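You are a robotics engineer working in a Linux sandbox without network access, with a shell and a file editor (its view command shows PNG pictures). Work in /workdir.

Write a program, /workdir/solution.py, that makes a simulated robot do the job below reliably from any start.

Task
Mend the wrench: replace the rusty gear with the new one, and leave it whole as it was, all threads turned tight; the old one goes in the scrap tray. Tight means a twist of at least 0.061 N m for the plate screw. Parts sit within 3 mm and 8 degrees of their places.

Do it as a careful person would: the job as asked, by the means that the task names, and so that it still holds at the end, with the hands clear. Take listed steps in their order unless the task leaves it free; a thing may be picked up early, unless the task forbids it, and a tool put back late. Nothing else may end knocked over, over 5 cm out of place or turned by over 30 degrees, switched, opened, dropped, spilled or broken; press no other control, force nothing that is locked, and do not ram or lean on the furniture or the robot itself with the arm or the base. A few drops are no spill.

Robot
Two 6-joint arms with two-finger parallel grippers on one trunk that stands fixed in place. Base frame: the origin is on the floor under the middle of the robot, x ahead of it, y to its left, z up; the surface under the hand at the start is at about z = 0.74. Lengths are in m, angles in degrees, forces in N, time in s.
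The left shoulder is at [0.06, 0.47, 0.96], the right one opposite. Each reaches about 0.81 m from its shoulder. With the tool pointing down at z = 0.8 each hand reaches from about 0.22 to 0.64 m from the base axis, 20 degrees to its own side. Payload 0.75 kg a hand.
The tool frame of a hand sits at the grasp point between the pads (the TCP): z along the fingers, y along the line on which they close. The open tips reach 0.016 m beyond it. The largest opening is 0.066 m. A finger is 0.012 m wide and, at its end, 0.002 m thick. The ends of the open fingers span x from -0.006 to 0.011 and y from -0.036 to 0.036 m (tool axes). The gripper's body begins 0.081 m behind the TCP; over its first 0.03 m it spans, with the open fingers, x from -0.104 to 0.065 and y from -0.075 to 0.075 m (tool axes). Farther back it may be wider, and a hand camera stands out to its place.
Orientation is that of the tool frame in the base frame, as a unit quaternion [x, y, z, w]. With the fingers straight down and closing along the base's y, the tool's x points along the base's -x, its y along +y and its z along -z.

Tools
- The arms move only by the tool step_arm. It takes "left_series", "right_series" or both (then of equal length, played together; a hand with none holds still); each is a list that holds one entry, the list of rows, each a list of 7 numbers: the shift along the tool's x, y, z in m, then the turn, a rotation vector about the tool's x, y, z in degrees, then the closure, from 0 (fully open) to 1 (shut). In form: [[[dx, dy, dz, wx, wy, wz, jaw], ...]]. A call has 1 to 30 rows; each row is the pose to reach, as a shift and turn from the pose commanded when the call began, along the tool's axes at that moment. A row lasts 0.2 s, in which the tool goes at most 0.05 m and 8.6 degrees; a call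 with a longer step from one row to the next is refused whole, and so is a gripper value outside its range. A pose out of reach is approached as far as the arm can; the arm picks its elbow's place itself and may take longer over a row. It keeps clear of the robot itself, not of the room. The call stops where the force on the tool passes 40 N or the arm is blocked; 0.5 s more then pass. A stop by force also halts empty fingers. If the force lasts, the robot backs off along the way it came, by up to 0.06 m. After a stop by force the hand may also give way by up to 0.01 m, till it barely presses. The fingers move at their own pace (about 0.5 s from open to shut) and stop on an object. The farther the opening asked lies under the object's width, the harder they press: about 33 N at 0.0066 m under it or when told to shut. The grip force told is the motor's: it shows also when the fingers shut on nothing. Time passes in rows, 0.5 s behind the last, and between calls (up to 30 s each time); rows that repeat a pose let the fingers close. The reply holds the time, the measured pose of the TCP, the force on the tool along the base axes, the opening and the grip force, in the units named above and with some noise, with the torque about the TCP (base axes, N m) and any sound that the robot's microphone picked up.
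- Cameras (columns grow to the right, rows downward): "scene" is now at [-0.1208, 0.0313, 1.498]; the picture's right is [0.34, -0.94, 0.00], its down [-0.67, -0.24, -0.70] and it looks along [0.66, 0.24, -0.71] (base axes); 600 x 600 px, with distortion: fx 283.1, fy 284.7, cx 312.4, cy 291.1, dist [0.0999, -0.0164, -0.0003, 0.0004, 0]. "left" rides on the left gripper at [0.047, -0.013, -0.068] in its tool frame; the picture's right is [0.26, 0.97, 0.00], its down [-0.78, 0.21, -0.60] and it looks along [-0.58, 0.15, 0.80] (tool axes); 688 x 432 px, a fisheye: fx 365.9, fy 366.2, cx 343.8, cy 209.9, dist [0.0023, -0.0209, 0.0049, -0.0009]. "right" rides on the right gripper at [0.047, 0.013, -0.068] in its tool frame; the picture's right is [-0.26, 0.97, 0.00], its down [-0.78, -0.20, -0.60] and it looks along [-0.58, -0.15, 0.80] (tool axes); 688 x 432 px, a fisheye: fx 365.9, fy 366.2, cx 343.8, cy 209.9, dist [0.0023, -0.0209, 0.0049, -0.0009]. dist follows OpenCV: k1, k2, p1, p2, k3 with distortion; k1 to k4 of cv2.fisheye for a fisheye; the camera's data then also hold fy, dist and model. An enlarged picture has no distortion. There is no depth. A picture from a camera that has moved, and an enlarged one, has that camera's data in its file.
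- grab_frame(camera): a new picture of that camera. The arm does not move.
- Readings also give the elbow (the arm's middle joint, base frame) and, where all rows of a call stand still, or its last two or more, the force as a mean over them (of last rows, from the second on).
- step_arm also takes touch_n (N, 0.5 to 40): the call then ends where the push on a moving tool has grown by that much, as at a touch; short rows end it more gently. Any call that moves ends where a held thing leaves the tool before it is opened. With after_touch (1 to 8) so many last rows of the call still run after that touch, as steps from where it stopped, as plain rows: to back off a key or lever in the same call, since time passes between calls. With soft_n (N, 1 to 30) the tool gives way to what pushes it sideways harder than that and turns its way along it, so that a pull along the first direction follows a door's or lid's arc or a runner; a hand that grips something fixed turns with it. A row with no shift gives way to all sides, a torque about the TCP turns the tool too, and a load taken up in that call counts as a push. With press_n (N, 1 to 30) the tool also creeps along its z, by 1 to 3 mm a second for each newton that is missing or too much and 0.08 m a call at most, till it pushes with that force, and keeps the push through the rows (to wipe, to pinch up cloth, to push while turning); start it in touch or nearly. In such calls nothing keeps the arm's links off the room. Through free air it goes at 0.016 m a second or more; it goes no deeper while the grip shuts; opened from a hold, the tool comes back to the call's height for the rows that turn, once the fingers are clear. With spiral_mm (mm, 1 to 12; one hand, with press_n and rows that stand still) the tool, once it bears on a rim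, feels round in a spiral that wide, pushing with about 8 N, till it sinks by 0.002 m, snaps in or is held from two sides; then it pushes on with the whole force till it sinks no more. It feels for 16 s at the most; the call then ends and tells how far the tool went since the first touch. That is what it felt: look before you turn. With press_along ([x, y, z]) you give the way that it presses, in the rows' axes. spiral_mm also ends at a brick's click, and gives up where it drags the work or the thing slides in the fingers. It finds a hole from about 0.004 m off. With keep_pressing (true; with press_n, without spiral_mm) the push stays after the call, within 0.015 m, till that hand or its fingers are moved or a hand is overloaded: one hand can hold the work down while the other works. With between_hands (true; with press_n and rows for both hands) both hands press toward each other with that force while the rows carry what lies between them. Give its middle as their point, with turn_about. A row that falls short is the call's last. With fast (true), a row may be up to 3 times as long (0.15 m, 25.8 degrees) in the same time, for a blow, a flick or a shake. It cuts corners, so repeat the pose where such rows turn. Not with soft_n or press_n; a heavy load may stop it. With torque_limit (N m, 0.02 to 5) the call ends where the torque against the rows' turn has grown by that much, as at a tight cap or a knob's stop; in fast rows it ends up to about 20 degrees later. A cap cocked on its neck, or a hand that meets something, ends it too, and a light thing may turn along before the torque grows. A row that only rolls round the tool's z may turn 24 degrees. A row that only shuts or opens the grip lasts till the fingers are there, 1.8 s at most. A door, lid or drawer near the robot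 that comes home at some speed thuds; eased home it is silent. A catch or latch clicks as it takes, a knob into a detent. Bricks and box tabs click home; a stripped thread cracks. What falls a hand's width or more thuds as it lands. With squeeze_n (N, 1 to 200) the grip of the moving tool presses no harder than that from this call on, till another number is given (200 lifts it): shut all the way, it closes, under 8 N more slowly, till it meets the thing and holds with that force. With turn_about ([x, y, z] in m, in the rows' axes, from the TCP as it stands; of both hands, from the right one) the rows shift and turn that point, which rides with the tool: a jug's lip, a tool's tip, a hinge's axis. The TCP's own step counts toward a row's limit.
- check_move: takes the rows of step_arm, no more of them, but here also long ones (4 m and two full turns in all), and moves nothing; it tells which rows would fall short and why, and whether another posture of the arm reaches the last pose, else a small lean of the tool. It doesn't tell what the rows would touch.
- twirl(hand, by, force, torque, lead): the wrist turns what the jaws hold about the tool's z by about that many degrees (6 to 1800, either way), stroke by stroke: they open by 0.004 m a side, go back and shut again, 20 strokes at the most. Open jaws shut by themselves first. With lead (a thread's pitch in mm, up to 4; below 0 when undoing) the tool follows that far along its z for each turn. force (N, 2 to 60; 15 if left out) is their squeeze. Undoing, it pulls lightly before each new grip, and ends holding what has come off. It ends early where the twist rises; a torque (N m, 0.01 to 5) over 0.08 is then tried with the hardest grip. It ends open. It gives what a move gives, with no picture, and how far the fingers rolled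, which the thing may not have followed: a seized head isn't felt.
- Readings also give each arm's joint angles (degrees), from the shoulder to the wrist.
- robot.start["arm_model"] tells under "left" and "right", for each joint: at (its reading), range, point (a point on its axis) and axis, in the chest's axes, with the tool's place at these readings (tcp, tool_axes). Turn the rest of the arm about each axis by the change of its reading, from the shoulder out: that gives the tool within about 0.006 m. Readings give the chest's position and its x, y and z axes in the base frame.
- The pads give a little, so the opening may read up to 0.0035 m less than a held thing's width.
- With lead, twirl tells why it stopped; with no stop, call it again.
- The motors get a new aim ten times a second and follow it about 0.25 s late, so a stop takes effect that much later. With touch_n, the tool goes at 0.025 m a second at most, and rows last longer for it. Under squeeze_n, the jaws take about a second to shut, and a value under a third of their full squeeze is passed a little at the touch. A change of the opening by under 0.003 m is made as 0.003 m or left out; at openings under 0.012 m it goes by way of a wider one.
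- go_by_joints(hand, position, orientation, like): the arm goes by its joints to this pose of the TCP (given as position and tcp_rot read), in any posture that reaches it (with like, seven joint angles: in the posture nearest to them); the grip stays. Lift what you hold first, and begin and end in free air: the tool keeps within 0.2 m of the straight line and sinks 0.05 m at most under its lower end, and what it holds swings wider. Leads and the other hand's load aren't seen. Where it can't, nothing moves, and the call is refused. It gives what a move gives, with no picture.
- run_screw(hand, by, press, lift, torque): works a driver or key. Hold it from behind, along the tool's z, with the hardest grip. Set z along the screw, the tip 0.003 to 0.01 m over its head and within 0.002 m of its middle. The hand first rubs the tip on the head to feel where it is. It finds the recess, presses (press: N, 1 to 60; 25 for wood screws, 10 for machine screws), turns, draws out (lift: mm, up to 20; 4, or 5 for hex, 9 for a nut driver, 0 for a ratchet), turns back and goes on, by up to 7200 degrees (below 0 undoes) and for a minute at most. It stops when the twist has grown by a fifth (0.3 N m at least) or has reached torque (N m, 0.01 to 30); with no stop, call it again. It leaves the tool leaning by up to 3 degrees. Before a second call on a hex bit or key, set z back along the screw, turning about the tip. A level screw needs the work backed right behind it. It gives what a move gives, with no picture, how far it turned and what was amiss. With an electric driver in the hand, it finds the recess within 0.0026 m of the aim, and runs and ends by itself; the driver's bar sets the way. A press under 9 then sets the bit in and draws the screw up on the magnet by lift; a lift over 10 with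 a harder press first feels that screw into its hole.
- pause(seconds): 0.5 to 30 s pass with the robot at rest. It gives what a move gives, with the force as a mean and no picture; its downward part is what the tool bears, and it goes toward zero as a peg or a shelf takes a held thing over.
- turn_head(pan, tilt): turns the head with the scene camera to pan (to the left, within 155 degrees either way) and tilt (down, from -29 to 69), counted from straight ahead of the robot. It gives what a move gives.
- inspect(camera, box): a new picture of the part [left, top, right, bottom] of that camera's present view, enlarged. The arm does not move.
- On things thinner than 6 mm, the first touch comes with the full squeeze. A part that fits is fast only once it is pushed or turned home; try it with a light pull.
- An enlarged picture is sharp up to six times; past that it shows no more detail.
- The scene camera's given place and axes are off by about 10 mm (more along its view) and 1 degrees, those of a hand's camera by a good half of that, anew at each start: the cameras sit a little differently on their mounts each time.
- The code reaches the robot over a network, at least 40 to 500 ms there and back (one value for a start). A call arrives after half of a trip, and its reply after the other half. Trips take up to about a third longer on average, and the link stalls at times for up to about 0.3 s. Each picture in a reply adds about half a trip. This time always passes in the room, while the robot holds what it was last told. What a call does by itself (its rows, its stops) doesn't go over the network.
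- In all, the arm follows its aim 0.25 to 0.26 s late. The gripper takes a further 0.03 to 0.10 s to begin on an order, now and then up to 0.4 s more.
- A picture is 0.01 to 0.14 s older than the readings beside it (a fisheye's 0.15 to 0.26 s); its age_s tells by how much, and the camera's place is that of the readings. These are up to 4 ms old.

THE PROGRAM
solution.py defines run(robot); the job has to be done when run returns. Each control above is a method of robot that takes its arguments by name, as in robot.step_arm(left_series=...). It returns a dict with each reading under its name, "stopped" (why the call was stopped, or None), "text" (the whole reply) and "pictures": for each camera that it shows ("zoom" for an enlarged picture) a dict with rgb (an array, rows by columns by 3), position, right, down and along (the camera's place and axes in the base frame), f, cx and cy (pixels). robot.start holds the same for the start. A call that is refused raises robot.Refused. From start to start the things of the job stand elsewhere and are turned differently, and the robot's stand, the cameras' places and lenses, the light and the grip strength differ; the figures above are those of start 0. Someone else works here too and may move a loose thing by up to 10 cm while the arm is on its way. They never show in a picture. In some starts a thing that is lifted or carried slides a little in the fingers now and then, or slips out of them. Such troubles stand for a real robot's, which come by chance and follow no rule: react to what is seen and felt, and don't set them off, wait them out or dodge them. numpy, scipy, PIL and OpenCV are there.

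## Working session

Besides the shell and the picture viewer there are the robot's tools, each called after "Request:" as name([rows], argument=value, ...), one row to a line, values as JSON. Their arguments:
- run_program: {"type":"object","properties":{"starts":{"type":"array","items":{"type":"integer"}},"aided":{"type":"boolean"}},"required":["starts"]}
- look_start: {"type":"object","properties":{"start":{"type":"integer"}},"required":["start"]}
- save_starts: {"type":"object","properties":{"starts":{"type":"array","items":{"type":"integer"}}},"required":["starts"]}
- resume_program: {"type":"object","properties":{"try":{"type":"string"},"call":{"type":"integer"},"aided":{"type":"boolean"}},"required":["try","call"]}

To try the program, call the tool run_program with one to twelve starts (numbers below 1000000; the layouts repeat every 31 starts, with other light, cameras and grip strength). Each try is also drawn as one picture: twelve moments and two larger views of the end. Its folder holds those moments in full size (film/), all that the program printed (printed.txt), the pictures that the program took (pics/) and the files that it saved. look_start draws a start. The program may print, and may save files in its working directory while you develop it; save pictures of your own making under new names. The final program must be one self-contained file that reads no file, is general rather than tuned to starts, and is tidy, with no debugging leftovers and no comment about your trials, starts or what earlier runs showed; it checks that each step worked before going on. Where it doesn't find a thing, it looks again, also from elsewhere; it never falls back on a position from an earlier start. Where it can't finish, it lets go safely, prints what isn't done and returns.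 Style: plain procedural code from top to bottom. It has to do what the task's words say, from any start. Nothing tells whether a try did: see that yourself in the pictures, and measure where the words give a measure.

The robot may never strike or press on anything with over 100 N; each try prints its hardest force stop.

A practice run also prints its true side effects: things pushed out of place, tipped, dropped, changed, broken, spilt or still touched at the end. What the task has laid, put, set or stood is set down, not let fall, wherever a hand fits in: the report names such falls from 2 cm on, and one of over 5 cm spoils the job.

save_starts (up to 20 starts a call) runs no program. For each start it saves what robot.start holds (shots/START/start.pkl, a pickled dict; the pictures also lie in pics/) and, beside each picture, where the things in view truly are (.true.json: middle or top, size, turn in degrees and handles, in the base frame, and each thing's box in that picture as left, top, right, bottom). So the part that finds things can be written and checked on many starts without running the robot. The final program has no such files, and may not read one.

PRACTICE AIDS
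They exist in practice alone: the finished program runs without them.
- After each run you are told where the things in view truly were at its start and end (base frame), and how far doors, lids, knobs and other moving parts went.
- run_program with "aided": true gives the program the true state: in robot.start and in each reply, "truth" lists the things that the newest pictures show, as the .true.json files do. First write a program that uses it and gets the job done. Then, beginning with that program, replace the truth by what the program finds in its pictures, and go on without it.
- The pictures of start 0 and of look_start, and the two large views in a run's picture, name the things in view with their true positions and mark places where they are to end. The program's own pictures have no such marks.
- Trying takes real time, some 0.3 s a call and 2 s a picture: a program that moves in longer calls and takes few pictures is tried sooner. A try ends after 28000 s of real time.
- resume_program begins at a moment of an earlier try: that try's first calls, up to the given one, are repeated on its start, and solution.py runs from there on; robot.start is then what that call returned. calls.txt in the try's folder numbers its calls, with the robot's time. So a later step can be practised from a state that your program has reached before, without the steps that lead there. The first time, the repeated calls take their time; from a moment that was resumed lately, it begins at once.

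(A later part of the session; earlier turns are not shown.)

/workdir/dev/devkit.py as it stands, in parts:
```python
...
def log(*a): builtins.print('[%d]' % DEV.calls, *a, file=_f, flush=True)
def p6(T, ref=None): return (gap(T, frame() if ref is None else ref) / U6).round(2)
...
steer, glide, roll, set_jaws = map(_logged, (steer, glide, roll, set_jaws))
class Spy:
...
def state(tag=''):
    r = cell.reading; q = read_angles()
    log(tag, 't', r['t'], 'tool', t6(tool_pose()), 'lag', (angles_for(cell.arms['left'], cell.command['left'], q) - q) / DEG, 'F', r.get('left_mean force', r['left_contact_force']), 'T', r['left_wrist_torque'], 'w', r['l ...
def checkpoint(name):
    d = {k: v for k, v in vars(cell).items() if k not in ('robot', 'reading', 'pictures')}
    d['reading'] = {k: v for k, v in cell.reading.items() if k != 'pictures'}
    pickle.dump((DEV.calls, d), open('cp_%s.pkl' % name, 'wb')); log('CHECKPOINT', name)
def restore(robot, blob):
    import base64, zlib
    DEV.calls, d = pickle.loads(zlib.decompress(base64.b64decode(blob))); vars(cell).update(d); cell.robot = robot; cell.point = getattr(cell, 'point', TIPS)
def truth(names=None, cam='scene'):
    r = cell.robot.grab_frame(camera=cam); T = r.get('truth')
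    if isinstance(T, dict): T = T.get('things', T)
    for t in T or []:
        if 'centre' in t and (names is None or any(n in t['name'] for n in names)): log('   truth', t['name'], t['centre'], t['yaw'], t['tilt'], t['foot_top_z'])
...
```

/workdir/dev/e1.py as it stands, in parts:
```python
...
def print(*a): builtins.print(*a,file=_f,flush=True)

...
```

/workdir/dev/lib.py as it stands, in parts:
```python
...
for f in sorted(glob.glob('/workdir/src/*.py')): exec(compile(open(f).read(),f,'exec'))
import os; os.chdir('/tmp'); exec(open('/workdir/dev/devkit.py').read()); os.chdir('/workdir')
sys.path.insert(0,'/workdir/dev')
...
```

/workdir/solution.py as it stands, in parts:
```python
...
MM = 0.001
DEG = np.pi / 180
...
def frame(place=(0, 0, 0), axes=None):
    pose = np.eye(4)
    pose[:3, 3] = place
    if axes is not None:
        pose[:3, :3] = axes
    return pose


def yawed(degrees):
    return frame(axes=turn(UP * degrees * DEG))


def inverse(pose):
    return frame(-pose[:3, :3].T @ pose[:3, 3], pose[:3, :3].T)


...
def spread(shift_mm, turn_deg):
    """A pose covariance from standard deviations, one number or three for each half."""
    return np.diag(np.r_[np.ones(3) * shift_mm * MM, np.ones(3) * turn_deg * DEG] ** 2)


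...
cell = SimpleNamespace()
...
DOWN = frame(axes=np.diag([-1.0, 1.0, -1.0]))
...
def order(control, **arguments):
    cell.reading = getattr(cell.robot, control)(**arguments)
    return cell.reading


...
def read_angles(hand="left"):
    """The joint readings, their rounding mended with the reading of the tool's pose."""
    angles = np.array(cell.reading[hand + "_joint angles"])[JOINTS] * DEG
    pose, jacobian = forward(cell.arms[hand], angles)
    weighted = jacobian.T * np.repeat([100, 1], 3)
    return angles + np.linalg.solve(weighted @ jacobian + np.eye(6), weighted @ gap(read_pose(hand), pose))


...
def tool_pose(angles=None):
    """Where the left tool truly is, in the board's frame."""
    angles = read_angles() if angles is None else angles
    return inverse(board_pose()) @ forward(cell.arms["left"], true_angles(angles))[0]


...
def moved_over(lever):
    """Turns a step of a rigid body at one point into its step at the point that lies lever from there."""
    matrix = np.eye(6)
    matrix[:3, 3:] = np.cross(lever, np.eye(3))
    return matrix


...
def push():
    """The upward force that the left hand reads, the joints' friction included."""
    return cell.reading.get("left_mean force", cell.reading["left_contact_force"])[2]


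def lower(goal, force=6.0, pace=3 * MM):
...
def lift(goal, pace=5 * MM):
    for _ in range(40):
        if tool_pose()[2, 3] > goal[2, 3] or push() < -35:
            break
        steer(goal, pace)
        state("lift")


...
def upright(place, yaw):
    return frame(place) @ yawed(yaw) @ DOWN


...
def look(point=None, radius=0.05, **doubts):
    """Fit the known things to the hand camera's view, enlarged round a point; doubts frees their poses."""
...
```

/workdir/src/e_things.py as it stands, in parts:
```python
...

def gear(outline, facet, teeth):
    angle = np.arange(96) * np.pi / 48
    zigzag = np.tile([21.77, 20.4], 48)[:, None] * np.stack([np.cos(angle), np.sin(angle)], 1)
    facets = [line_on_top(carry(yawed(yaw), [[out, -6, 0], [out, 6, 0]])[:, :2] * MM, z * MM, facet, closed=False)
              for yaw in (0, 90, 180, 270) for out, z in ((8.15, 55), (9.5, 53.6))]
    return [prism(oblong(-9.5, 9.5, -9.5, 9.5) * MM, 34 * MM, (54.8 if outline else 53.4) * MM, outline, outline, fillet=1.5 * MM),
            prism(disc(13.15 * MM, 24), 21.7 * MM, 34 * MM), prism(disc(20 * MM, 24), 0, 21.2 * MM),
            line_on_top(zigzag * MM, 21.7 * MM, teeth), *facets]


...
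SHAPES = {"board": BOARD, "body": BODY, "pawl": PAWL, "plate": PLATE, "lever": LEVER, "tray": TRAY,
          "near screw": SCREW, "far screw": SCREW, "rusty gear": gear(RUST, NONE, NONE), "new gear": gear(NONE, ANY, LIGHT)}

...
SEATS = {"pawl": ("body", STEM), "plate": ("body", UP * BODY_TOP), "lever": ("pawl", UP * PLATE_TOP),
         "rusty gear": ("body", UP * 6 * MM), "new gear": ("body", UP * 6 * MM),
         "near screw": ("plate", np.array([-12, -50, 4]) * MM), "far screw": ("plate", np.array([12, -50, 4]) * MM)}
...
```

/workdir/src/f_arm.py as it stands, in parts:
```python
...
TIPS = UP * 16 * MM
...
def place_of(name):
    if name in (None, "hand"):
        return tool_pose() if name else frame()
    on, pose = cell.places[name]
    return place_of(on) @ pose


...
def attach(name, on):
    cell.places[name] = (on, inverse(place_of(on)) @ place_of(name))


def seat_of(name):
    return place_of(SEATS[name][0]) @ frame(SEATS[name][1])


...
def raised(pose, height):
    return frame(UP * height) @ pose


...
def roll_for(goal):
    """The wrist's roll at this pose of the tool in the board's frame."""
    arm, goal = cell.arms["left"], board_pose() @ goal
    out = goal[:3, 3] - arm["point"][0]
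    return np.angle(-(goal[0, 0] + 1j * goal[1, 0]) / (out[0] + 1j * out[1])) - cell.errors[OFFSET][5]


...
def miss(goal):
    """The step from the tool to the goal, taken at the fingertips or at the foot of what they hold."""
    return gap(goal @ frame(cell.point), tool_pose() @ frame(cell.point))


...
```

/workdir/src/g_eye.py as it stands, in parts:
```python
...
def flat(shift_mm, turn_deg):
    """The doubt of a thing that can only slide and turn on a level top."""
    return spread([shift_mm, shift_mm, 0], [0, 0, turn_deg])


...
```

View /workdir/pics/m.png

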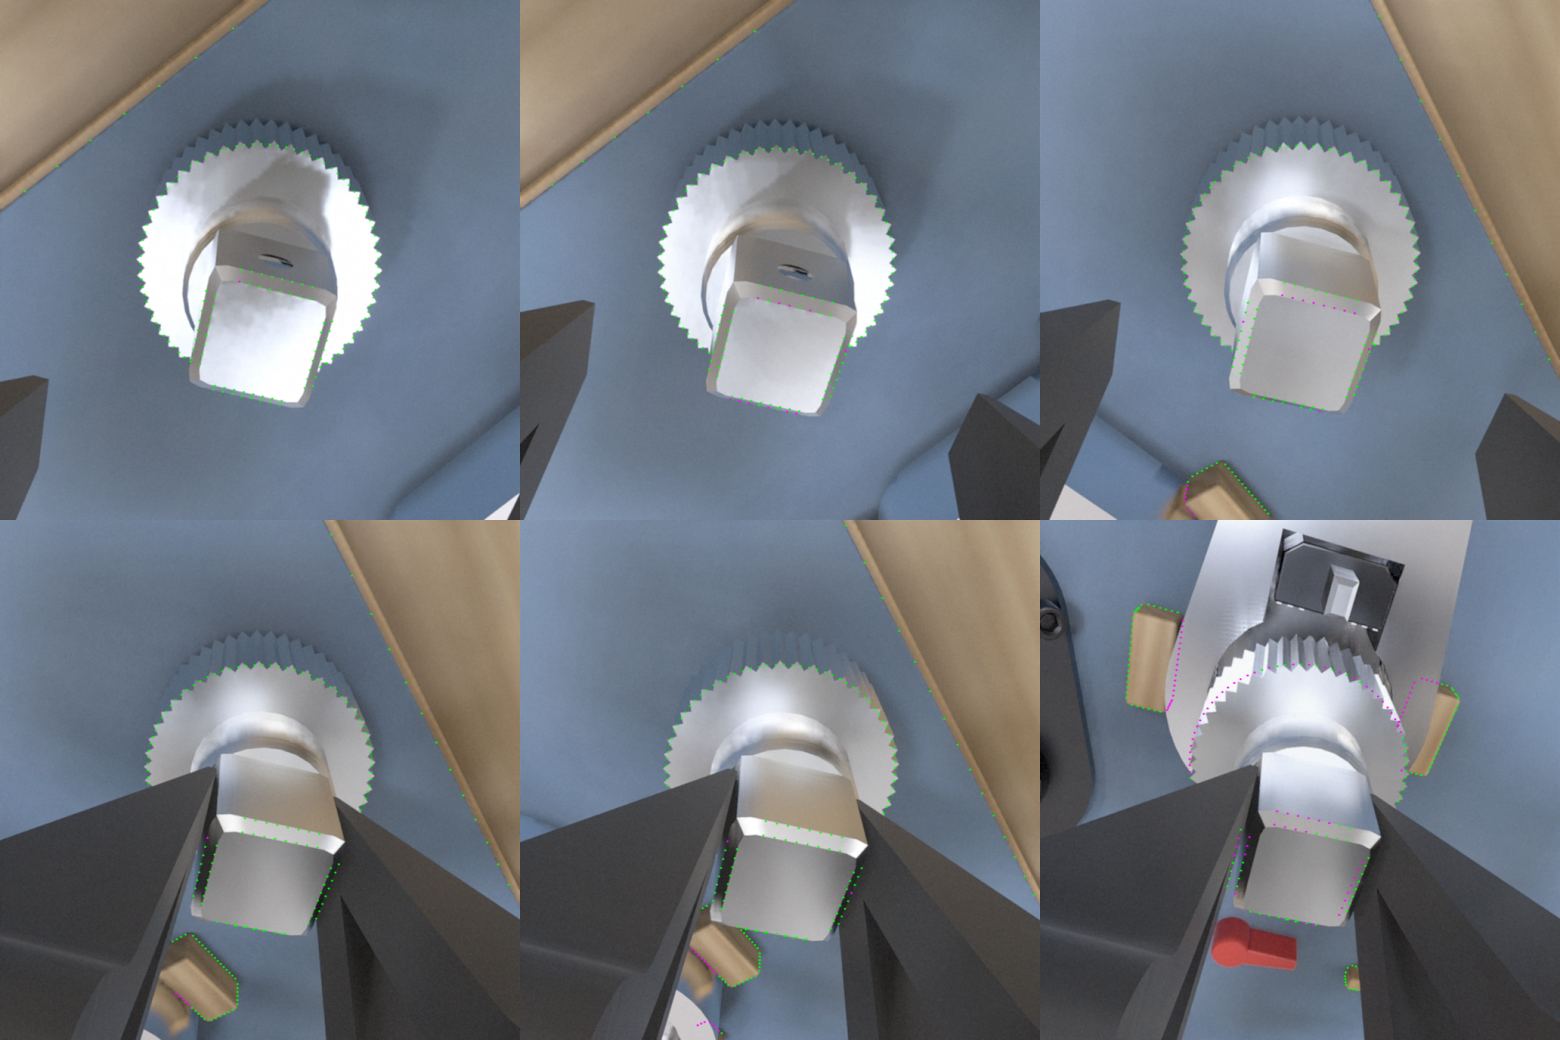

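```bash
cd /workdir && sed -i 's/gear(NONE, ANY, LIGHT)/gear(NONE, ANY)/; s/gear(RUST, NONE, NONE)/gear(RUST, NONE)/; s/def gear(outline, facet, teeth)/def gear(outline, facet)/; s/21.7 \* MM, teeth)/21.7 * MM, facet)/; s/z \* MM, facet, closed=False)/z * MM, facet, 0.75 * MM, False)/' src/e_things.py && python3 dev/t13.py | tail -30 | awk 'NR%2' 
cat > dev/mk.py <<'EOF'
import sys,glob,base64,zlib,pickle
# usage: mk.py experiment.py [checkpoint.pkl ...]
src=''.join(open(f).read() for f in sorted(glob.glob('/workdir/src/*.py')))
src+=open('/workdir/dev/devkit.py').read()
B={}
for f in sys.argv[2:]:
    b=open(f,'rb').read(); n,d=pickle.loads(b); print(f,'resume at call',n,'t',d['reading']['t'])
    B[d['reading']['t']]=base64.b64encode(zlib.compress(b)).decode()
src+='BLOBS = %r\n'%B
src+=open(sys.argv[1]).read()
open('/workdir/solution.py','w').write(src); compile(src,'s','exec')
EOF
python3 - <<'EOF'
s=open('/workdir/dev/devkit.py').read()
s=s.replace("def restore(robot, blob):\n","def restore(robot):\n    robot = Spy(robot); blob = BLOBS[min(BLOBS, key=lambda t: abs(t - robot.start['t']))]\n")
open('/workdir/dev/devkit.py','w').write(s)
EOF
cat > dev/x10.py <<'EOF'
def port():
    cell.places = {"board": (None, frame()), "body": (None, frame([-.0005,.0003,0]))}
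    cell.places.update({name: (on, frame(place)) for name, (on, place) in SEATS.items() if name != "new gear"})
    cell.places['lever']=(None,frame([0,.1,0])@yawed(-90))
def gripdoubt(name):
    M=moved_over(cell.places[name][1][:3,3]-TIPS); return M@spread([1,.2,1],[.4,2,1])@M.T
def views():
    for p,yaw in (([0,-.035,.085],-90),([0,0,.088],-90),([0,-.045,.085],0),([0,-.065,.08],90)):
        glide(upright(p,yaw),width=.066); look([0,-.04,.03],.04)
def drop_in():
    cell.places['plate']=('hand',cell.poses['plate']); cell.point=cell.poses['plate'][:3,3]
    def at(h,off=(0,0,0)): return seat_of('plate')@frame([off[0]*MM,off[1]*MM,h*MM])@yawed(off[2])@inverse(cell.places['plate'][1])
    look([0,-.02,.07],.055,{'plate':gripdoubt('plate')})
    lower(at(13))
    for off in ((0,0,0),(-.7,0,0),(.7,0,.5),(0,.8,0),(0,-.8,0),(-.7,0,-1),(0,0,0)):
        log('TRIAL',off)
        look([0,-.025,.04],.05,{'plate':gripdoubt('plate'),'pawl':flat(.5,1)})
        lower(at(9,off)); lower(at(4,off)); truth(['screw'],'left')
        lower(at(-1,off),force=4.5); truth(['screw'],'left')
        for a in (2,-4,2): roll(a,0)
        truth(['screw'],'left')
        for d in ((0,1.5),(0,-1.5),(1.5,0),(-1.5,0),(0,0)): steer(at(0,(*d,0)),0)
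        truth(['screw'],'left')
        lift(at(11))
def torque():
    set_jaws(.02); lift(raised(tool_pose(),.03)); views()
    s=place_of('far screw')[:3,3]
    at=lambda z: upright([s[0],s[1],z*MM],110)@frame([-.001,0,0])
    glide(at(75),width=.018); lower(at(52))
    def stroke(z,**o):
        if read_angles()[5]<2.5: roll((read_angles()[5]-roll_for(at(0)))/DEG,.016)
        for i in range(3):
            m=miss(at(z))
            if np.hypot(*m[:2])<.8*MM and abs(m[2])<MM: break
            steer(at(z),m[2] if abs(m[2])>MM else 0)
        return roll(320,0,**o)
    for i in range(11):
        if stroke(max(52-.35*i,49.7),torque_limit=.05): break
    truth(['screw'],'left')
    for T in (.07,.09,.11,.14,.18,.25):
        log('LIMIT',T); stroke(49.7,torque_limit=T); truth(['screw'],'left')
    roll(-30,0,torque_limit=.07); truth(['screw'],'left')
    for k in range(2):
        roll((read_angles()[5]-roll_for(at(0)))/DEG,.016); set_jaws(0)
        try: order('step_arm',left_series=[[[0,0,0,0,0,t,1] for t in range(0,321,64)]],fast=True); cell.command['left']=cell.command['left']@yawed(320); state('fast')
        except Exception as e: log(e); roll(320,0)
        truth(['screw'],'left')
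    set_jaws(.02); lift(raised(tool_pose(),.03)); views()
    checkpoint('tight')
    g=lambda h: raised(place_of('lever')@upright([0,0,.0185],90)@frame([-.002,0,0]),h*MM)
    glide(upright([0,0,.1],0)); glide(g(80),width=.04); glide(g(25)); look(place_of('lever')[:3,3],.04,{'lever':flat(4,8)})
    lower(g(0)); set_jaws(0); attach('lever','hand'); cell.point=cell.places['lever'][1][:3,3]; log(p6(DOWN@cell.places['lever'][1]))
    lift(g(15)); glide(g(80))
    def at(h): return raised(seat_of('lever'),h*MM)@inverse(cell.places['lever'][1])
    glide(at(50)); look(seat_of('lever')[:3,3]+[0,0,.02],.04,{'lever':gripdoubt('lever'),'pawl':flat(.5,1)})
    lower(at(25)); look(seat_of('lever')[:3,3]+[0,0,.02],.04,{'lever':gripdoubt('lever'),'pawl':flat(.5,1)})
    checkpoint('lever')
    lower(at(12)); lower(at(0),pace=2*MM); look(seat_of('lever')[:3,3]+[0,0,.01],.04,{'lever':gripdoubt('lever')})
    for i in range(12):
        steer(at(0),0,3)
        if push()>30: break
    look(seat_of('lever')[:3,3]+[0,0,.01],.04,{'lever':gripdoubt('lever')}); truth(['lever'],'left')
def run(robot):
    restore(robot); port()
    drop_in() if robot.start['t']<700 else torque()
EOF
python3 dev/mk.py dev/x10.py runs/016_start3/cp_over.pkl runs/016_start3/cp_tight.pkl
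```

```text
393 [-90.99 -46.31   0.     0.     0.    42.38] 0.93 350 0.13s
393 [-90.99 -46.3    0.     0.     0.    42.38] 0.94 348 0.22s
393 [-90.99 -46.33   0.     0.     0.    42.38] 0.94 349 0.22s
398 [-91.   -46.22   0.     0.     0.    42.35] 0.89 355 0.11s
398 [-91.   -46.21   0.     0.     0.    42.35] 0.89 355 0.17s
398 [-90.99 -46.2    0.     0.     0.    42.35] 0.89 355 0.16s
405 [ -1.47  -0.1  -53.26  -0.46   0.48   0.42] 0.98 319 0.11s
405 [ -1.46  -0.01 -53.29  -0.38   0.5    0.6 ] 0.98 319 0.19s
405 [ -1.47  -0.09 -53.28  -0.46   0.5    0.46] 0.97 319 0.21s
412 [ -1.46  -0.08 -53.25  -0.44   0.46   0.4 ] 0.98 319 0.11s
412 [ -1.47  -0.07 -53.24  -0.43   0.46   0.46] 0.98 318 0.19s
412 [ -1.46  -0.06 -53.24  -0.42   0.44   0.38] 0.98 319 0.18s
417 [ -1.46  -0.07 -53.15  -0.36   0.41   0.23] 0.88 316 0.19s
417 [ -3.55  -0.45 -48.26   1.11   1.83  -0.12] 0.49 308 0.19s
417 [ -1.86   0.18 -52.68   1.22   0.5    0.21] 0.65 306 0.20s
runs/016_start3/cp_over.pkl resume at call 371 t 636.1
runs/016_start3/cp_tight.pkl resume at call 438 t 807.8
```

Request:
resume_program(try="016_start3", call=371, aided=true)

```text
start 3: the program ran to its end; ended at 780 s after 123 calls; force stops 4, the hardest at 40 N; side effects: mend worn is still touched; picture: runs/017_start3/film.png
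truly, at the start (base frame, m): gear middle [0.324, 0.042, 0.779], turned 132.0 degrees; ratchet cover plate middle [0.415, 0.07, 0.786], turned -90.0 degrees; plate screw middle [0.403, 0.038, 0.78], turned -90.0 degrees; plate screw middle [0.427, 0.038, 0.78], turned -90.0 degrees; red reversing lever middle [0.415, 0.05, 0.791], turned -90.0 degrees; rusty gear middle [0.415, 0.088, 0.785], turned -90.0 degrees; scrap tray top [0.49, 0.303, 0.756], turned -90.0 degrees; wrench body middle [0.415, -0.031, 0.766], turned -90.0 degrees; blue work board middle [0.45, 0.018, 0.767], turned -90.0 degrees; yellow t-handle hex key middle [0.47, -0.277, 0.811], turned -90.0 degrees; scrap tray middle [0.49, 0.303, 0.766], turned -90.0 degrees; wrench leaflet middle [0.747, -0.021, 0.873], turned -84.0 degrees
truly, at the end (base frame, m): ratchet pawl middle [0.414, 0.059, 0.776], turned -90.0 degrees; gear middle [0.324, 0.041, 0.779], turned 132.0 degrees; ratchet cover plate middle [0.334, 0.223, 0.766], turned -91.0 degrees; red reversing lever middle [0.405, 0.188, 0.758], turned -180.0 degrees; rusty gear middle [0.415, 0.087, 0.785], turned -92.0 degrees; scrap tray top [0.49, 0.302, 0.756], turned -90.0 degrees; blue work board middle [0.45, 0.017, 0.767], turned -90.0 degrees; wrench body middle [0.415, -0.031, 0.766], turned -90.0 degrees; scrap tray middle [0.49, 0.302, 0.766], turned -90.0 degrees; yellow t-handle hex key middle [0.47, -0.278, 0.811], turned -90.0 degrees; wrench leaflet middle [0.747, -0.021, 0.873], turned -84.0 degrees
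```

Request:
resume_program(try="016_start3", call=438, aided=true)

```text
start 3: the program ran to its end; ended at 1084 s after 156 calls; force stops 1, the hardest at 47 N; side effects: mend body is still touched; mend lever is still touched; picture: runs/018_start3/film.png
truly, at the start (base frame, m): gear middle [0.324, 0.042, 0.779], turned 132.0 degrees; ratchet cover plate middle [0.415, 0.07, 0.786], turned -90.0 degrees; plate screw middle [0.403, 0.038, 0.78], turned -90.0 degrees; plate screw middle [0.427, 0.038, 0.78], turned -90.0 degrees; red reversing lever middle [0.415, 0.05, 0.791], turned -90.0 degrees; rusty gear middle [0.415, 0.088, 0.785], turned -90.0 degrees; scrap tray top [0.49, 0.303, 0.756], turned -90.0 degrees; wrench body middle [0.415, -0.031, 0.766], turned -90.0 degrees; blue work board middle [0.45, 0.018, 0.767], turned -90.0 degrees; yellow t-handle hex key middle [0.47, -0.277, 0.811], turned -90.0 degrees; scrap tray middle [0.49, 0.303, 0.766], turned -90.0 degrees; wrench leaflet middle [0.747, -0.021, 0.873], turned -84.0 degrees
truly, at the end (base frame, m): ratchet pawl middle [0.415, 0.059, 0.776], turned -90.0 degrees; gear middle [0.324, 0.042, 0.779], turned 132.0 degrees; ratchet cover plate middle [0.334, 0.224, 0.766], turned -91.0 degrees; red reversing lever middle [0.415, 0.05, 0.791], turned -91.0 degrees; rusty gear middle [0.416, 0.087, 0.785], turned -91.0 degrees; scrap tray top [0.49, 0.303, 0.756], turned -90.0 degrees; blue work board middle [0.45, 0.018, 0.767], turned -90.0 degrees; wrench body middle [0.415, -0.031, 0.766], turned -90.0 degrees; scrap tray middle [0.49, 0.303, 0.766], turned -90.0 degrees; yellow t-handle hex key middle [0.47, -0.277, 0.811], turned -90.0 degrees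; wrench leaflet middle [0.747, -0.021, 0.873], turned -84.0 degrees
```

```bash
cd /workdir; head -12 runs/017_start3/log.txt | cut -c1-220; sed -n '325,372p' runs/017_start3/calls.txt | paste - <(sed -n '325,372p' runs/016_start3/calls.txt) | awk 'NR%4==0'; cat runs/017_start3/printed.txt;  cat runs/018_start3/log.txt | tail -75 | cut -c1-220
```

```text
[373] fit 0.3s cam [ 0.16  0.18 -0.05  0.03 -0.02 -0.01] board 15%/313 plate 13%/200 near screw 15%/95 far screw 0%/31
[373]      plate on hand [ -0.31   0.13 -20.63  -1.07   0.73 -91.17] sd [0.21 0.16 0.27 0.39 0.61 0.29]
[374] steer miss [  0.3  -2.6 -15. ] t 640.4 tool [-0.82  2.21 76.78  0.64  0.57 89.5 ] lag [-0.25 -0.23  0.62  0.3  -0.02 -0.15] F [-0.31, -1.34, 5.74] T [-0.01, 0.07, 0.09] w 0.0 18.6
[374] TRIAL (0, 0, 0)
[376] fit 0.2s cam [-0.04  0.23  0.4   0.09 -0.02 -0.  ] board 95%/100 plate 24%/162 near screw 0%/104 far screw 0%/24
[376]      plate on hand [ -0.08  -0.28 -20.59  -0.35  -0.12 -88.99] sd [0.84 0.16 0.96 0.4  1.97 0.33]
[377] steer miss [ -1.1  -0.9 -18.8] t 643.2 tool [ 0.6   0.79 76.61  0.03  0.37 89.5 ] lag [-0.13  0.7   0.78  0.5  -1.1  -0.23] F [-7.28, 7.49, 16.64] T [-0.05, -0.1, 0.09] w 0.0 18.5
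[378] steer miss [ -1.3  -0.9 -23.7] t 644.6 tool [ 0.83  0.81 76.52 -0.16  0.51 89.6 ] lag [ 0.03  1.89  0.97  0.47 -1.53 -0.26] F [-12.57, 13.12, 26.47] T [-0.15, 0.02, 0.07] w 0.0 18.1
[379]    truth plate screw [0.32, 0.192, 0.76] 3.0 0 [0.752, 0.769]
[379]    truth plate screw [0.345, 0.191, 0.76] -140.0 0 [0.752, 0.769]
[380] step_arm STOP stopped in row 3 (left hand): the force on the tool passed its limit at 40 N (the readings are from after the stop); the commanded pose is now the measured one ['stops so far: 1, the hardest at 40 N',
[380] steer miss [ -0.9  -1.1 -28.8] t 646.6 tool [ 0.54  1.01 76.6  -0.18  0.79 89.5 ] lag [-0.01  0.06 -0.11  0.02  0.13  0.02] F [-11.78, 13.11, 33.37] T [0.05, 0.05, -0.03] w 0.0 18.6
328 583.0 s grab_frame	328 583.0 s grab_frame
332 588.1 s step_arm	332 588.1 s step_arm
336 594.1 s step_arm	336 594.1 s step_arm
340 599.0 s grab_frame	340 599.0 s grab_frame
344 604.0 s step_arm	344 604.0 s step_arm
348 608.6 s step_arm	348 608.6 s step_arm
352 613.9 s step_arm	352 613.9 s step_arm
356 618.2 s step_arm	356 618.2 s step_arm
360 624.0 s step_arm	360 624.0 s step_arm
364 630.6 s step_arm	364 630.1 s step_arm
368 635.5 s step_arm	368 635.0 s step_arm
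372 637.9 s grab_frame	372 639.1 s step_arm
[554] glide miss [ 0.1  1.4 -6.6] t 1035.4 tool [  0.1  -28.49 106.97  -0.41  -0.44  90.6 ] lag [ 0.35  0.67 -0.6   0.18 -0.21  0.12] F [-7.9, 10.6, -0.1] T [0.11, 0.04, -0.09] w 0.0129 30.6
[556] fit 0.3s cam [-0.03  0.63  0.3   0.15 -0.02 -0.02] board 86%/168 body 98%/160 pawl 68%/93 plate 0%/185 lever 62%/149 rusty gear 0%/15 near screw 9%/100 far screw 0%/94
[556]      body on None [ 0.28  0.16  0.    0.    0.   -0.16] sd [0.1  0.13 0.   0.   0.   0.13]
[556]      pawl on body [ -0.33 -29.55   0.     0.     0.    -0.73] sd [0.07 0.11 0.   0.   0.   0.79]
[556]      lever on hand [ -1.45   0.15 -19.13  -0.34   0.59 -90.11] sd [0.34 0.13 0.35 0.34 1.02 0.27]
[557] step_arm  None ['stops so far: 1, the hardest at 47 N']
[557] steer miss [ -0.4  -0.3 -18.2] t 1038.2 tool [  0.43 -27.84  94.34   0.46  -0.08  89.8 ] lag [ 0.37  0.45 -0.34  0.04 -0.35 -0.57] F [-8.0, 9.76, 0.56] T [-0.12, -0.02, 0.11] w 0.0129 30.3
[558] step_arm  None ['stops so far: 1, the hardest at 47 N']
[558] steer miss [ -1.8   1.9 -12.7] t 1039.7 tool [  1.69 -29.87  88.82   0.1   -0.42  89.6 ] lag [ 0.36  0.82 -0.33  0.02  0.22 -0.64] F [-1.61, 2.42, 2.68] T [0.02, 0.09, 0.08] w 0.0129 30.5
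[559] step_arm  None ['stops so far: 1, the hardest at 47 N']
[559] steer miss [ 0.3  0.4 -4. ] t 1041.1 tool [ -0.24 -28.67  80.21   0.97   0.04  89.3 ] lag [ 0.24  0.52 -0.22  0.19 -0.   -0.59] F [-4.75, 6.88, 1.61] T [-0.02, -0.06, 0.0] w 0.0129 29.8
[560] step_arm  None ['stops so far: 1, the hardest at 47 N']
[560] steer miss [ 0.3 -0.2 -1.2] t 1042.6 tool [ -0.23 -28.08  77.38   1.17   0.16  89.4 ] lag [ 0.23  0.46 -0.07  0.04 -0.35 -0.45] F [-5.53, 7.1, 1.84] T [0.11, 0.07, 0.02] w 0.0129 29.8
[561] step_arm  None ['stops so far: 1, the hardest at 47 N']
[561] steer miss [-0.1  0.2 -1.2] t 1044.1 tool [  0.13 -28.54  77.39   1.07   0.05  89.3 ] lag [ 0.2   0.48  0.15  0.09 -0.4  -0.45] F [-3.4, 4.32, 1.79] T [0.11, 0.08, 0.04] w 0.0129 29.9
[562] step_arm  None ['stops so far: 1, the hardest at 47 N']
[562] steer miss [-0.2  0.6 -0. ] t 1045.6 tool [  0.19 -28.87  76.16   0.84  -0.07  89.4 ] lag [ 0.18  0.56 -0.01  0.04  0.09 -0.48] F [2.23, -2.17, 2.09] T [0.01, -0.01, 0.05] w 0.0129 30.2
[564] fit 0.2s cam [ 0.02  0.35  0.41  0.11 -0.11  0.  ] board 85%/132 body 96%/146 pawl 80%/17 plate 0%/167 lever 64%/148 rusty gear 17%/46 near screw 8%/108 far screw 8%/104
[564]      body on None [ 0.3   0.03  0.    0.    0.   -0.31] sd [0.12 0.15 0.   0.   0.   0.13]
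[564]      pawl on body [ -0.27 -29.47   0.     0.     0.    -0.79] sd [0.11 0.26 0.   0.   0.   0.91]
[564]      lever on hand [ -1.22   0.14 -19.44  -0.27   0.51 -90.41] sd [0.38 0.13 0.39 0.36 1.17 0.34]
[564] CHECKPOINT lever
[565] step_arm  None ['stops so far: 1, the hardest at 47 N']
[565] steer miss [-1.   1.2 -9.1] t 1048.4 tool [  0.96 -29.61  72.51   0.73  -0.17  89.4 ] lag [ 0.16  0.71  0.23  0.1  -0.17 -0.41] F [0.28, -0.01, 3.09] T [0.07, 0.01, 0.03] w 0.0129 29.7
[566] step_arm  None ['stops so far: 1, the hardest at 47 N']
[566] steer miss [ 1.2 -1.5 -1.6] t 1049.9 tool [ -1.02 -27.2   65.06   1.47   0.49  89.4 ] lag [ 0.15  0.41  0.21  0.11 -0.4  -0.41] F [-2.98, 4.14, 1.45] T [-0.06, -0.06, -0.1] w 0.0129 30.0
[567] step_arm  None ['stops so far: 1, the hardest at 47 N']
[567] steer miss [-0.  -0.1 -1.6] t 1051.3 tool [  0.09 -28.47  65.05   1.15   0.12  89.4 ] lag [ 0.11  0.46  0.42  0.22 -0.59 -0.51] F [-0.02, 0.5, 2.38] T [0.03, 0.14, -0.06] w 0.0129 30.1
[568] step_arm  None ['stops so far: 1, the hardest at 47 N']
[568] steer miss [-0.5  0.4 -1.1] t 1052.8 tool [  0.48 -28.98  64.56   0.96  -0.    89.4 ] lag [ 0.09  0.52  0.55  0.19 -0.38 -0.43] F [1.37, -1.19, 2.97] T [0.05, 0.12, -0.07] w 0.0129 29.6
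[569] step_arm  None ['stops so far: 1, the hardest at 47 N']
[569] steer miss [ 0.5 -0.6  1.2] t 1054.3 tool [ -0.4  -27.99  62.26   1.06   0.1   89.4 ] lag [ 0.07  0.54  0.26  0.21 -0.14 -0.48] F [2.17, -1.95, 2.59] T [0.03, 0.13, -0.07] w 0.0129 29.7
[570] step_arm  None ['stops so far: 1, the hardest at 47 N']
[570] steer miss [ 0.3 -0.3 -6.2] t 1055.8 tool [ -0.27 -28.31  57.63   1.06   0.12  89.4 ] lag [ 0.04  0.54  0.4   0.22 -0.6  -0.48] F [-0.14, 0.29, 3.26] T [0.06, 0.1, -0.08] w 0.0129 30.3
[571] step_arm  None ['stops so far: 1, the hardest at 47 N']
[571] steer miss [ 0.1 -0.1 -3.1] t 1057.3 tool [ -0.07 -28.41  54.53   1.     0.04  89.4 ] lag [ 0.01  0.55  0.39  0.24 -0.4  -0.44] F [1.61, -1.21, 2.87] T [0.03, 0.12, -0.03] w 0.0129 29.8
[572] step_arm  None ['stops so far: 1, the hardest at 47 N']
[572] steer miss [-0.4  0.5 -2.2] t 1058.7 tool [  0.33 -28.98  53.62   0.78  -0.16  89.4 ] lag [-0.02  0.68  0.36  0.27 -0.28 -0.45] F [1.47, -1.28, 3.4] T [0.07, 0.05, -0.07] w 0.0129 30.0
[573] step_arm  None ['stops so far: 1, the hardest at 47 N']
[573] steer miss [-0.5  1.2 -1.5] t 1060.2 tool [  0.44 -29.61  52.92   0.58  -0.28  89.4 ] lag [-0.07  0.82  0.35  0.25 -0.13 -0.45] F [1.88, -3.01, 4.76] T [0.03, -0.01, -0.04] w 0.0129 29.7
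[574] step_arm  None ['stops so far: 1, the hardest at 47 N']
[574] steer miss [-0.5  1.5 -1.2] t 1061.8 tool [  0.44 -29.89  52.63   0.48  -0.31  89.4 ] lag [-0.11  0.92  0.39  0.17 -0.04 -0.41] F [1.58, -2.56, 5.15] T [0.01, 0.06, -0.01] w 0.0129 30.2
[575] step_arm  None ['stops so far: 1, the hardest at 47 N']
[575] steer miss [-0.3  1.5 -1. ] t 1063.3 tool [  0.25 -29.91  52.44   0.5   -0.29  89.4 ] lag [-0.16  0.99  0.47  0.14 -0.02 -0.41] F [-0.93, 0.07, 5.77] T [-0.17, -0.14, 0.02] w 0.0129 29.8
[577] fit 0.2s cam [-0.09  0.11  0.45  0.08 -0.12  0.  ] board 82%/87 body 97%/115 plate 1%/127 lever 60%/143 rusty gear 52%/50 near screw 16%/118 far screw 9%/116
[577]      body on None [ 0.47 -0.    0.    0.    0.   -0.55] sd [0.15 0.19 0.   0.   0.   0.13]
[577]      lever on hand [ -0.69   0.12 -19.29   0.81  -0.54 -90.12] sd [0.45 0.14 0.46 0.38 1.36 0.36]
[578] step_arm  None ['stops so far: 1, the hardest at 47 N']
[578] steer miss [-0.2  1.4 -0.7] t 1066.0 tool [  0.25 -30.18  52.05   0.18  -0.07  88.9 ] lag [-0.2   1.1   0.98  0.1  -0.13 -0.41] F [4.19, -5.77, 9.2] T [-0.04, 0.05, 0.05] w 0.0129 30.0
[579] step_arm  None ['stops so far: 1, the hardest at 47 N']
[579] steer miss [ 0.   0.3 -0.7] t 1067.5 tool [ -0.01 -29.1   52.04   0.18  -0.05  88.9 ] lag [-0.26  1.43  1.14  0.26 -0.03 -0.48] F [1.42, -2.2, 10.57] T [-0.17, -0.14, 0.11] w 0.0129 30.5
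[580] step_arm  None ['stops so far: 1, the hardest at 47 N']
[580] steer miss [ 0.2 -0.  -0.5] t 1068.9 tool [ -0.13 -28.78  51.85   0.17  -0.07  88.9 ] lag [-0.35  1.66  1.47  0.4  -0.24 -0.54] F [5.68, -6.91, 14.45] T [0.0, 0.01, -0.06] w 0.0129 30.6
[581] step_arm  None ['stops so far: 1, the hardest at 47 N']
[581] steer miss [ 0.1 -0.4 -0.2] t 1070.3 tool [ -0.05 -28.26  51.48  -0.36   0.06  89.2 ] lag [-0.24  2.13  1.29  0.    0.22 -0.54] F [5.52, -7.25, 16.1] T [0.04, 0.05, 0.08] w 0.0129 30.2
[582] step_arm  None ['heard: snap', 'stops so far: 1, the hardest at 47 N']
[582] steer miss [-0.1 -0.7  0.4] t 1071.8 tool [  0.17 -27.94  50.87  -0.52  -0.01  89.2 ] lag [-0.19  2.46  1.34  0.21  0.09 -0.71] F [4.06, -5.45, 17.63] T [-0.03, 0.02, 0.07] w 0.0129 30.1
[583] step_arm  None ['stops so far: 1, the hardest at 47 N']
[583] steer miss [-0.1 -0.7  0.4] t 1073.2 tool [  0.17 -27.86  50.87  -0.54   0.03  89.2 ] lag [-0.17  2.72  1.63  0.29 -0.2  -0.77] F [1.64, -2.32, 19.78] T [-0.13, -0.03, 0.05] w 0.0129 29.8
[584] step_arm  None ['stops so far: 1, the hardest at 47 N']
[584] steer miss [ 0.1 -1.1  0.8] t 1074.8 tool [ -0.03 -27.42  50.48  -0.73   0.01  89.2 ] lag [-0.11  3.18  1.47  0.24  0.15 -0.7 ] F [1.33, -2.14, 22.37] T [-0.21, -0.21, 0.05] w 0.0129 29.6
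[585] step_arm  None ['stops so far: 1, the hardest at 47 N']
[585] steer miss [ 0.1 -1.2  0.8] t 1076.2 tool [ -0.03 -27.34  50.48  -0.75   0.04  89.3 ] lag [-0.06  3.49  1.68  0.29 -0.23 -0.75] F [-3.76, 4.56, 24.63] T [-0.01, 0.0, 0.07] w 0.0129 29.9
[586] step_arm  None ['stops so far: 1, the hardest at 47 N']
[586] steer miss [ 0.1 -0.8  2. ] t 1077.7 tool [ -0.04 -27.62  49.31  -0.95   0.07  89.  ] lag [ 0.02  3.76  1.73  0.18  0.04 -0.41] F [-2.2, 2.29, 25.83] T [-0.18, -0.16, 0.14] w 0.0129 29.8
[587] step_arm  None ['stops so far: 1, the hardest at 47 N']
[587] steer miss [ 0.1 -0.6  2.4] t 1079.1 tool [ -0.01 -27.86  48.9   -1.02   0.06  89.  ] lag [ 0.07  4.04  1.92  0.18 -0.08 -0.45] F [0.58, -0.2, 28.54] T [0.07, 0.11, 0.06] w 0.0129 30.0
[588] step_arm  None ['stops so far: 1, the hardest at 47 N']
[588] steer miss [ 0.2 -0.5  4.6] t 1080.6 tool [ -0.19 -27.89  46.7   -1.1    0.04  89.  ] lag [ 0.11  4.24  1.89  0.13  0.28 -0.41] F [2.63, -2.88, 28.75] T [0.03, 0.06, -0.07] w 0.0126 29.9
[589] step_arm  None ['stops so far: 1, the hardest at 47 N']
[589] steer miss [ 0.3 -0.6  7.9] t 1082.1 tool [ -0.24 -27.83  43.38  -1.03   0.1   89.  ] lag [ 0.16  4.21  2.06  0.1   0.22 -0.41] F [-2.71, 3.87, 28.68] T [0.0, 0.15, 0.03] w 0.0126 30.0
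[591] fit 0.3s cam [-0.16  0.09  0.47  0.08 -0.1   0.04] board 80%/61 body 98%/108 pawl 6%/110 plate 0%/116 lever 10%/120 rusty gear 48%/47 near screw 15%/119 far screw 6%/120
[591]      body on None [ 0.62  0.13  0.    0.    0.   -0.71] sd [0.18 0.19 0.   0.   0.   0.14]
[591]      lever on hand [ -0.34   0.15 -19.3    0.73  -0.51 -89.6 ] sd [0.53 0.17 0.67 0.39 1.88 0.61]
[592]    truth red reversing lever [0.415, 0.05, 0.791] -91.0 0 [0.784, 0.797]
```

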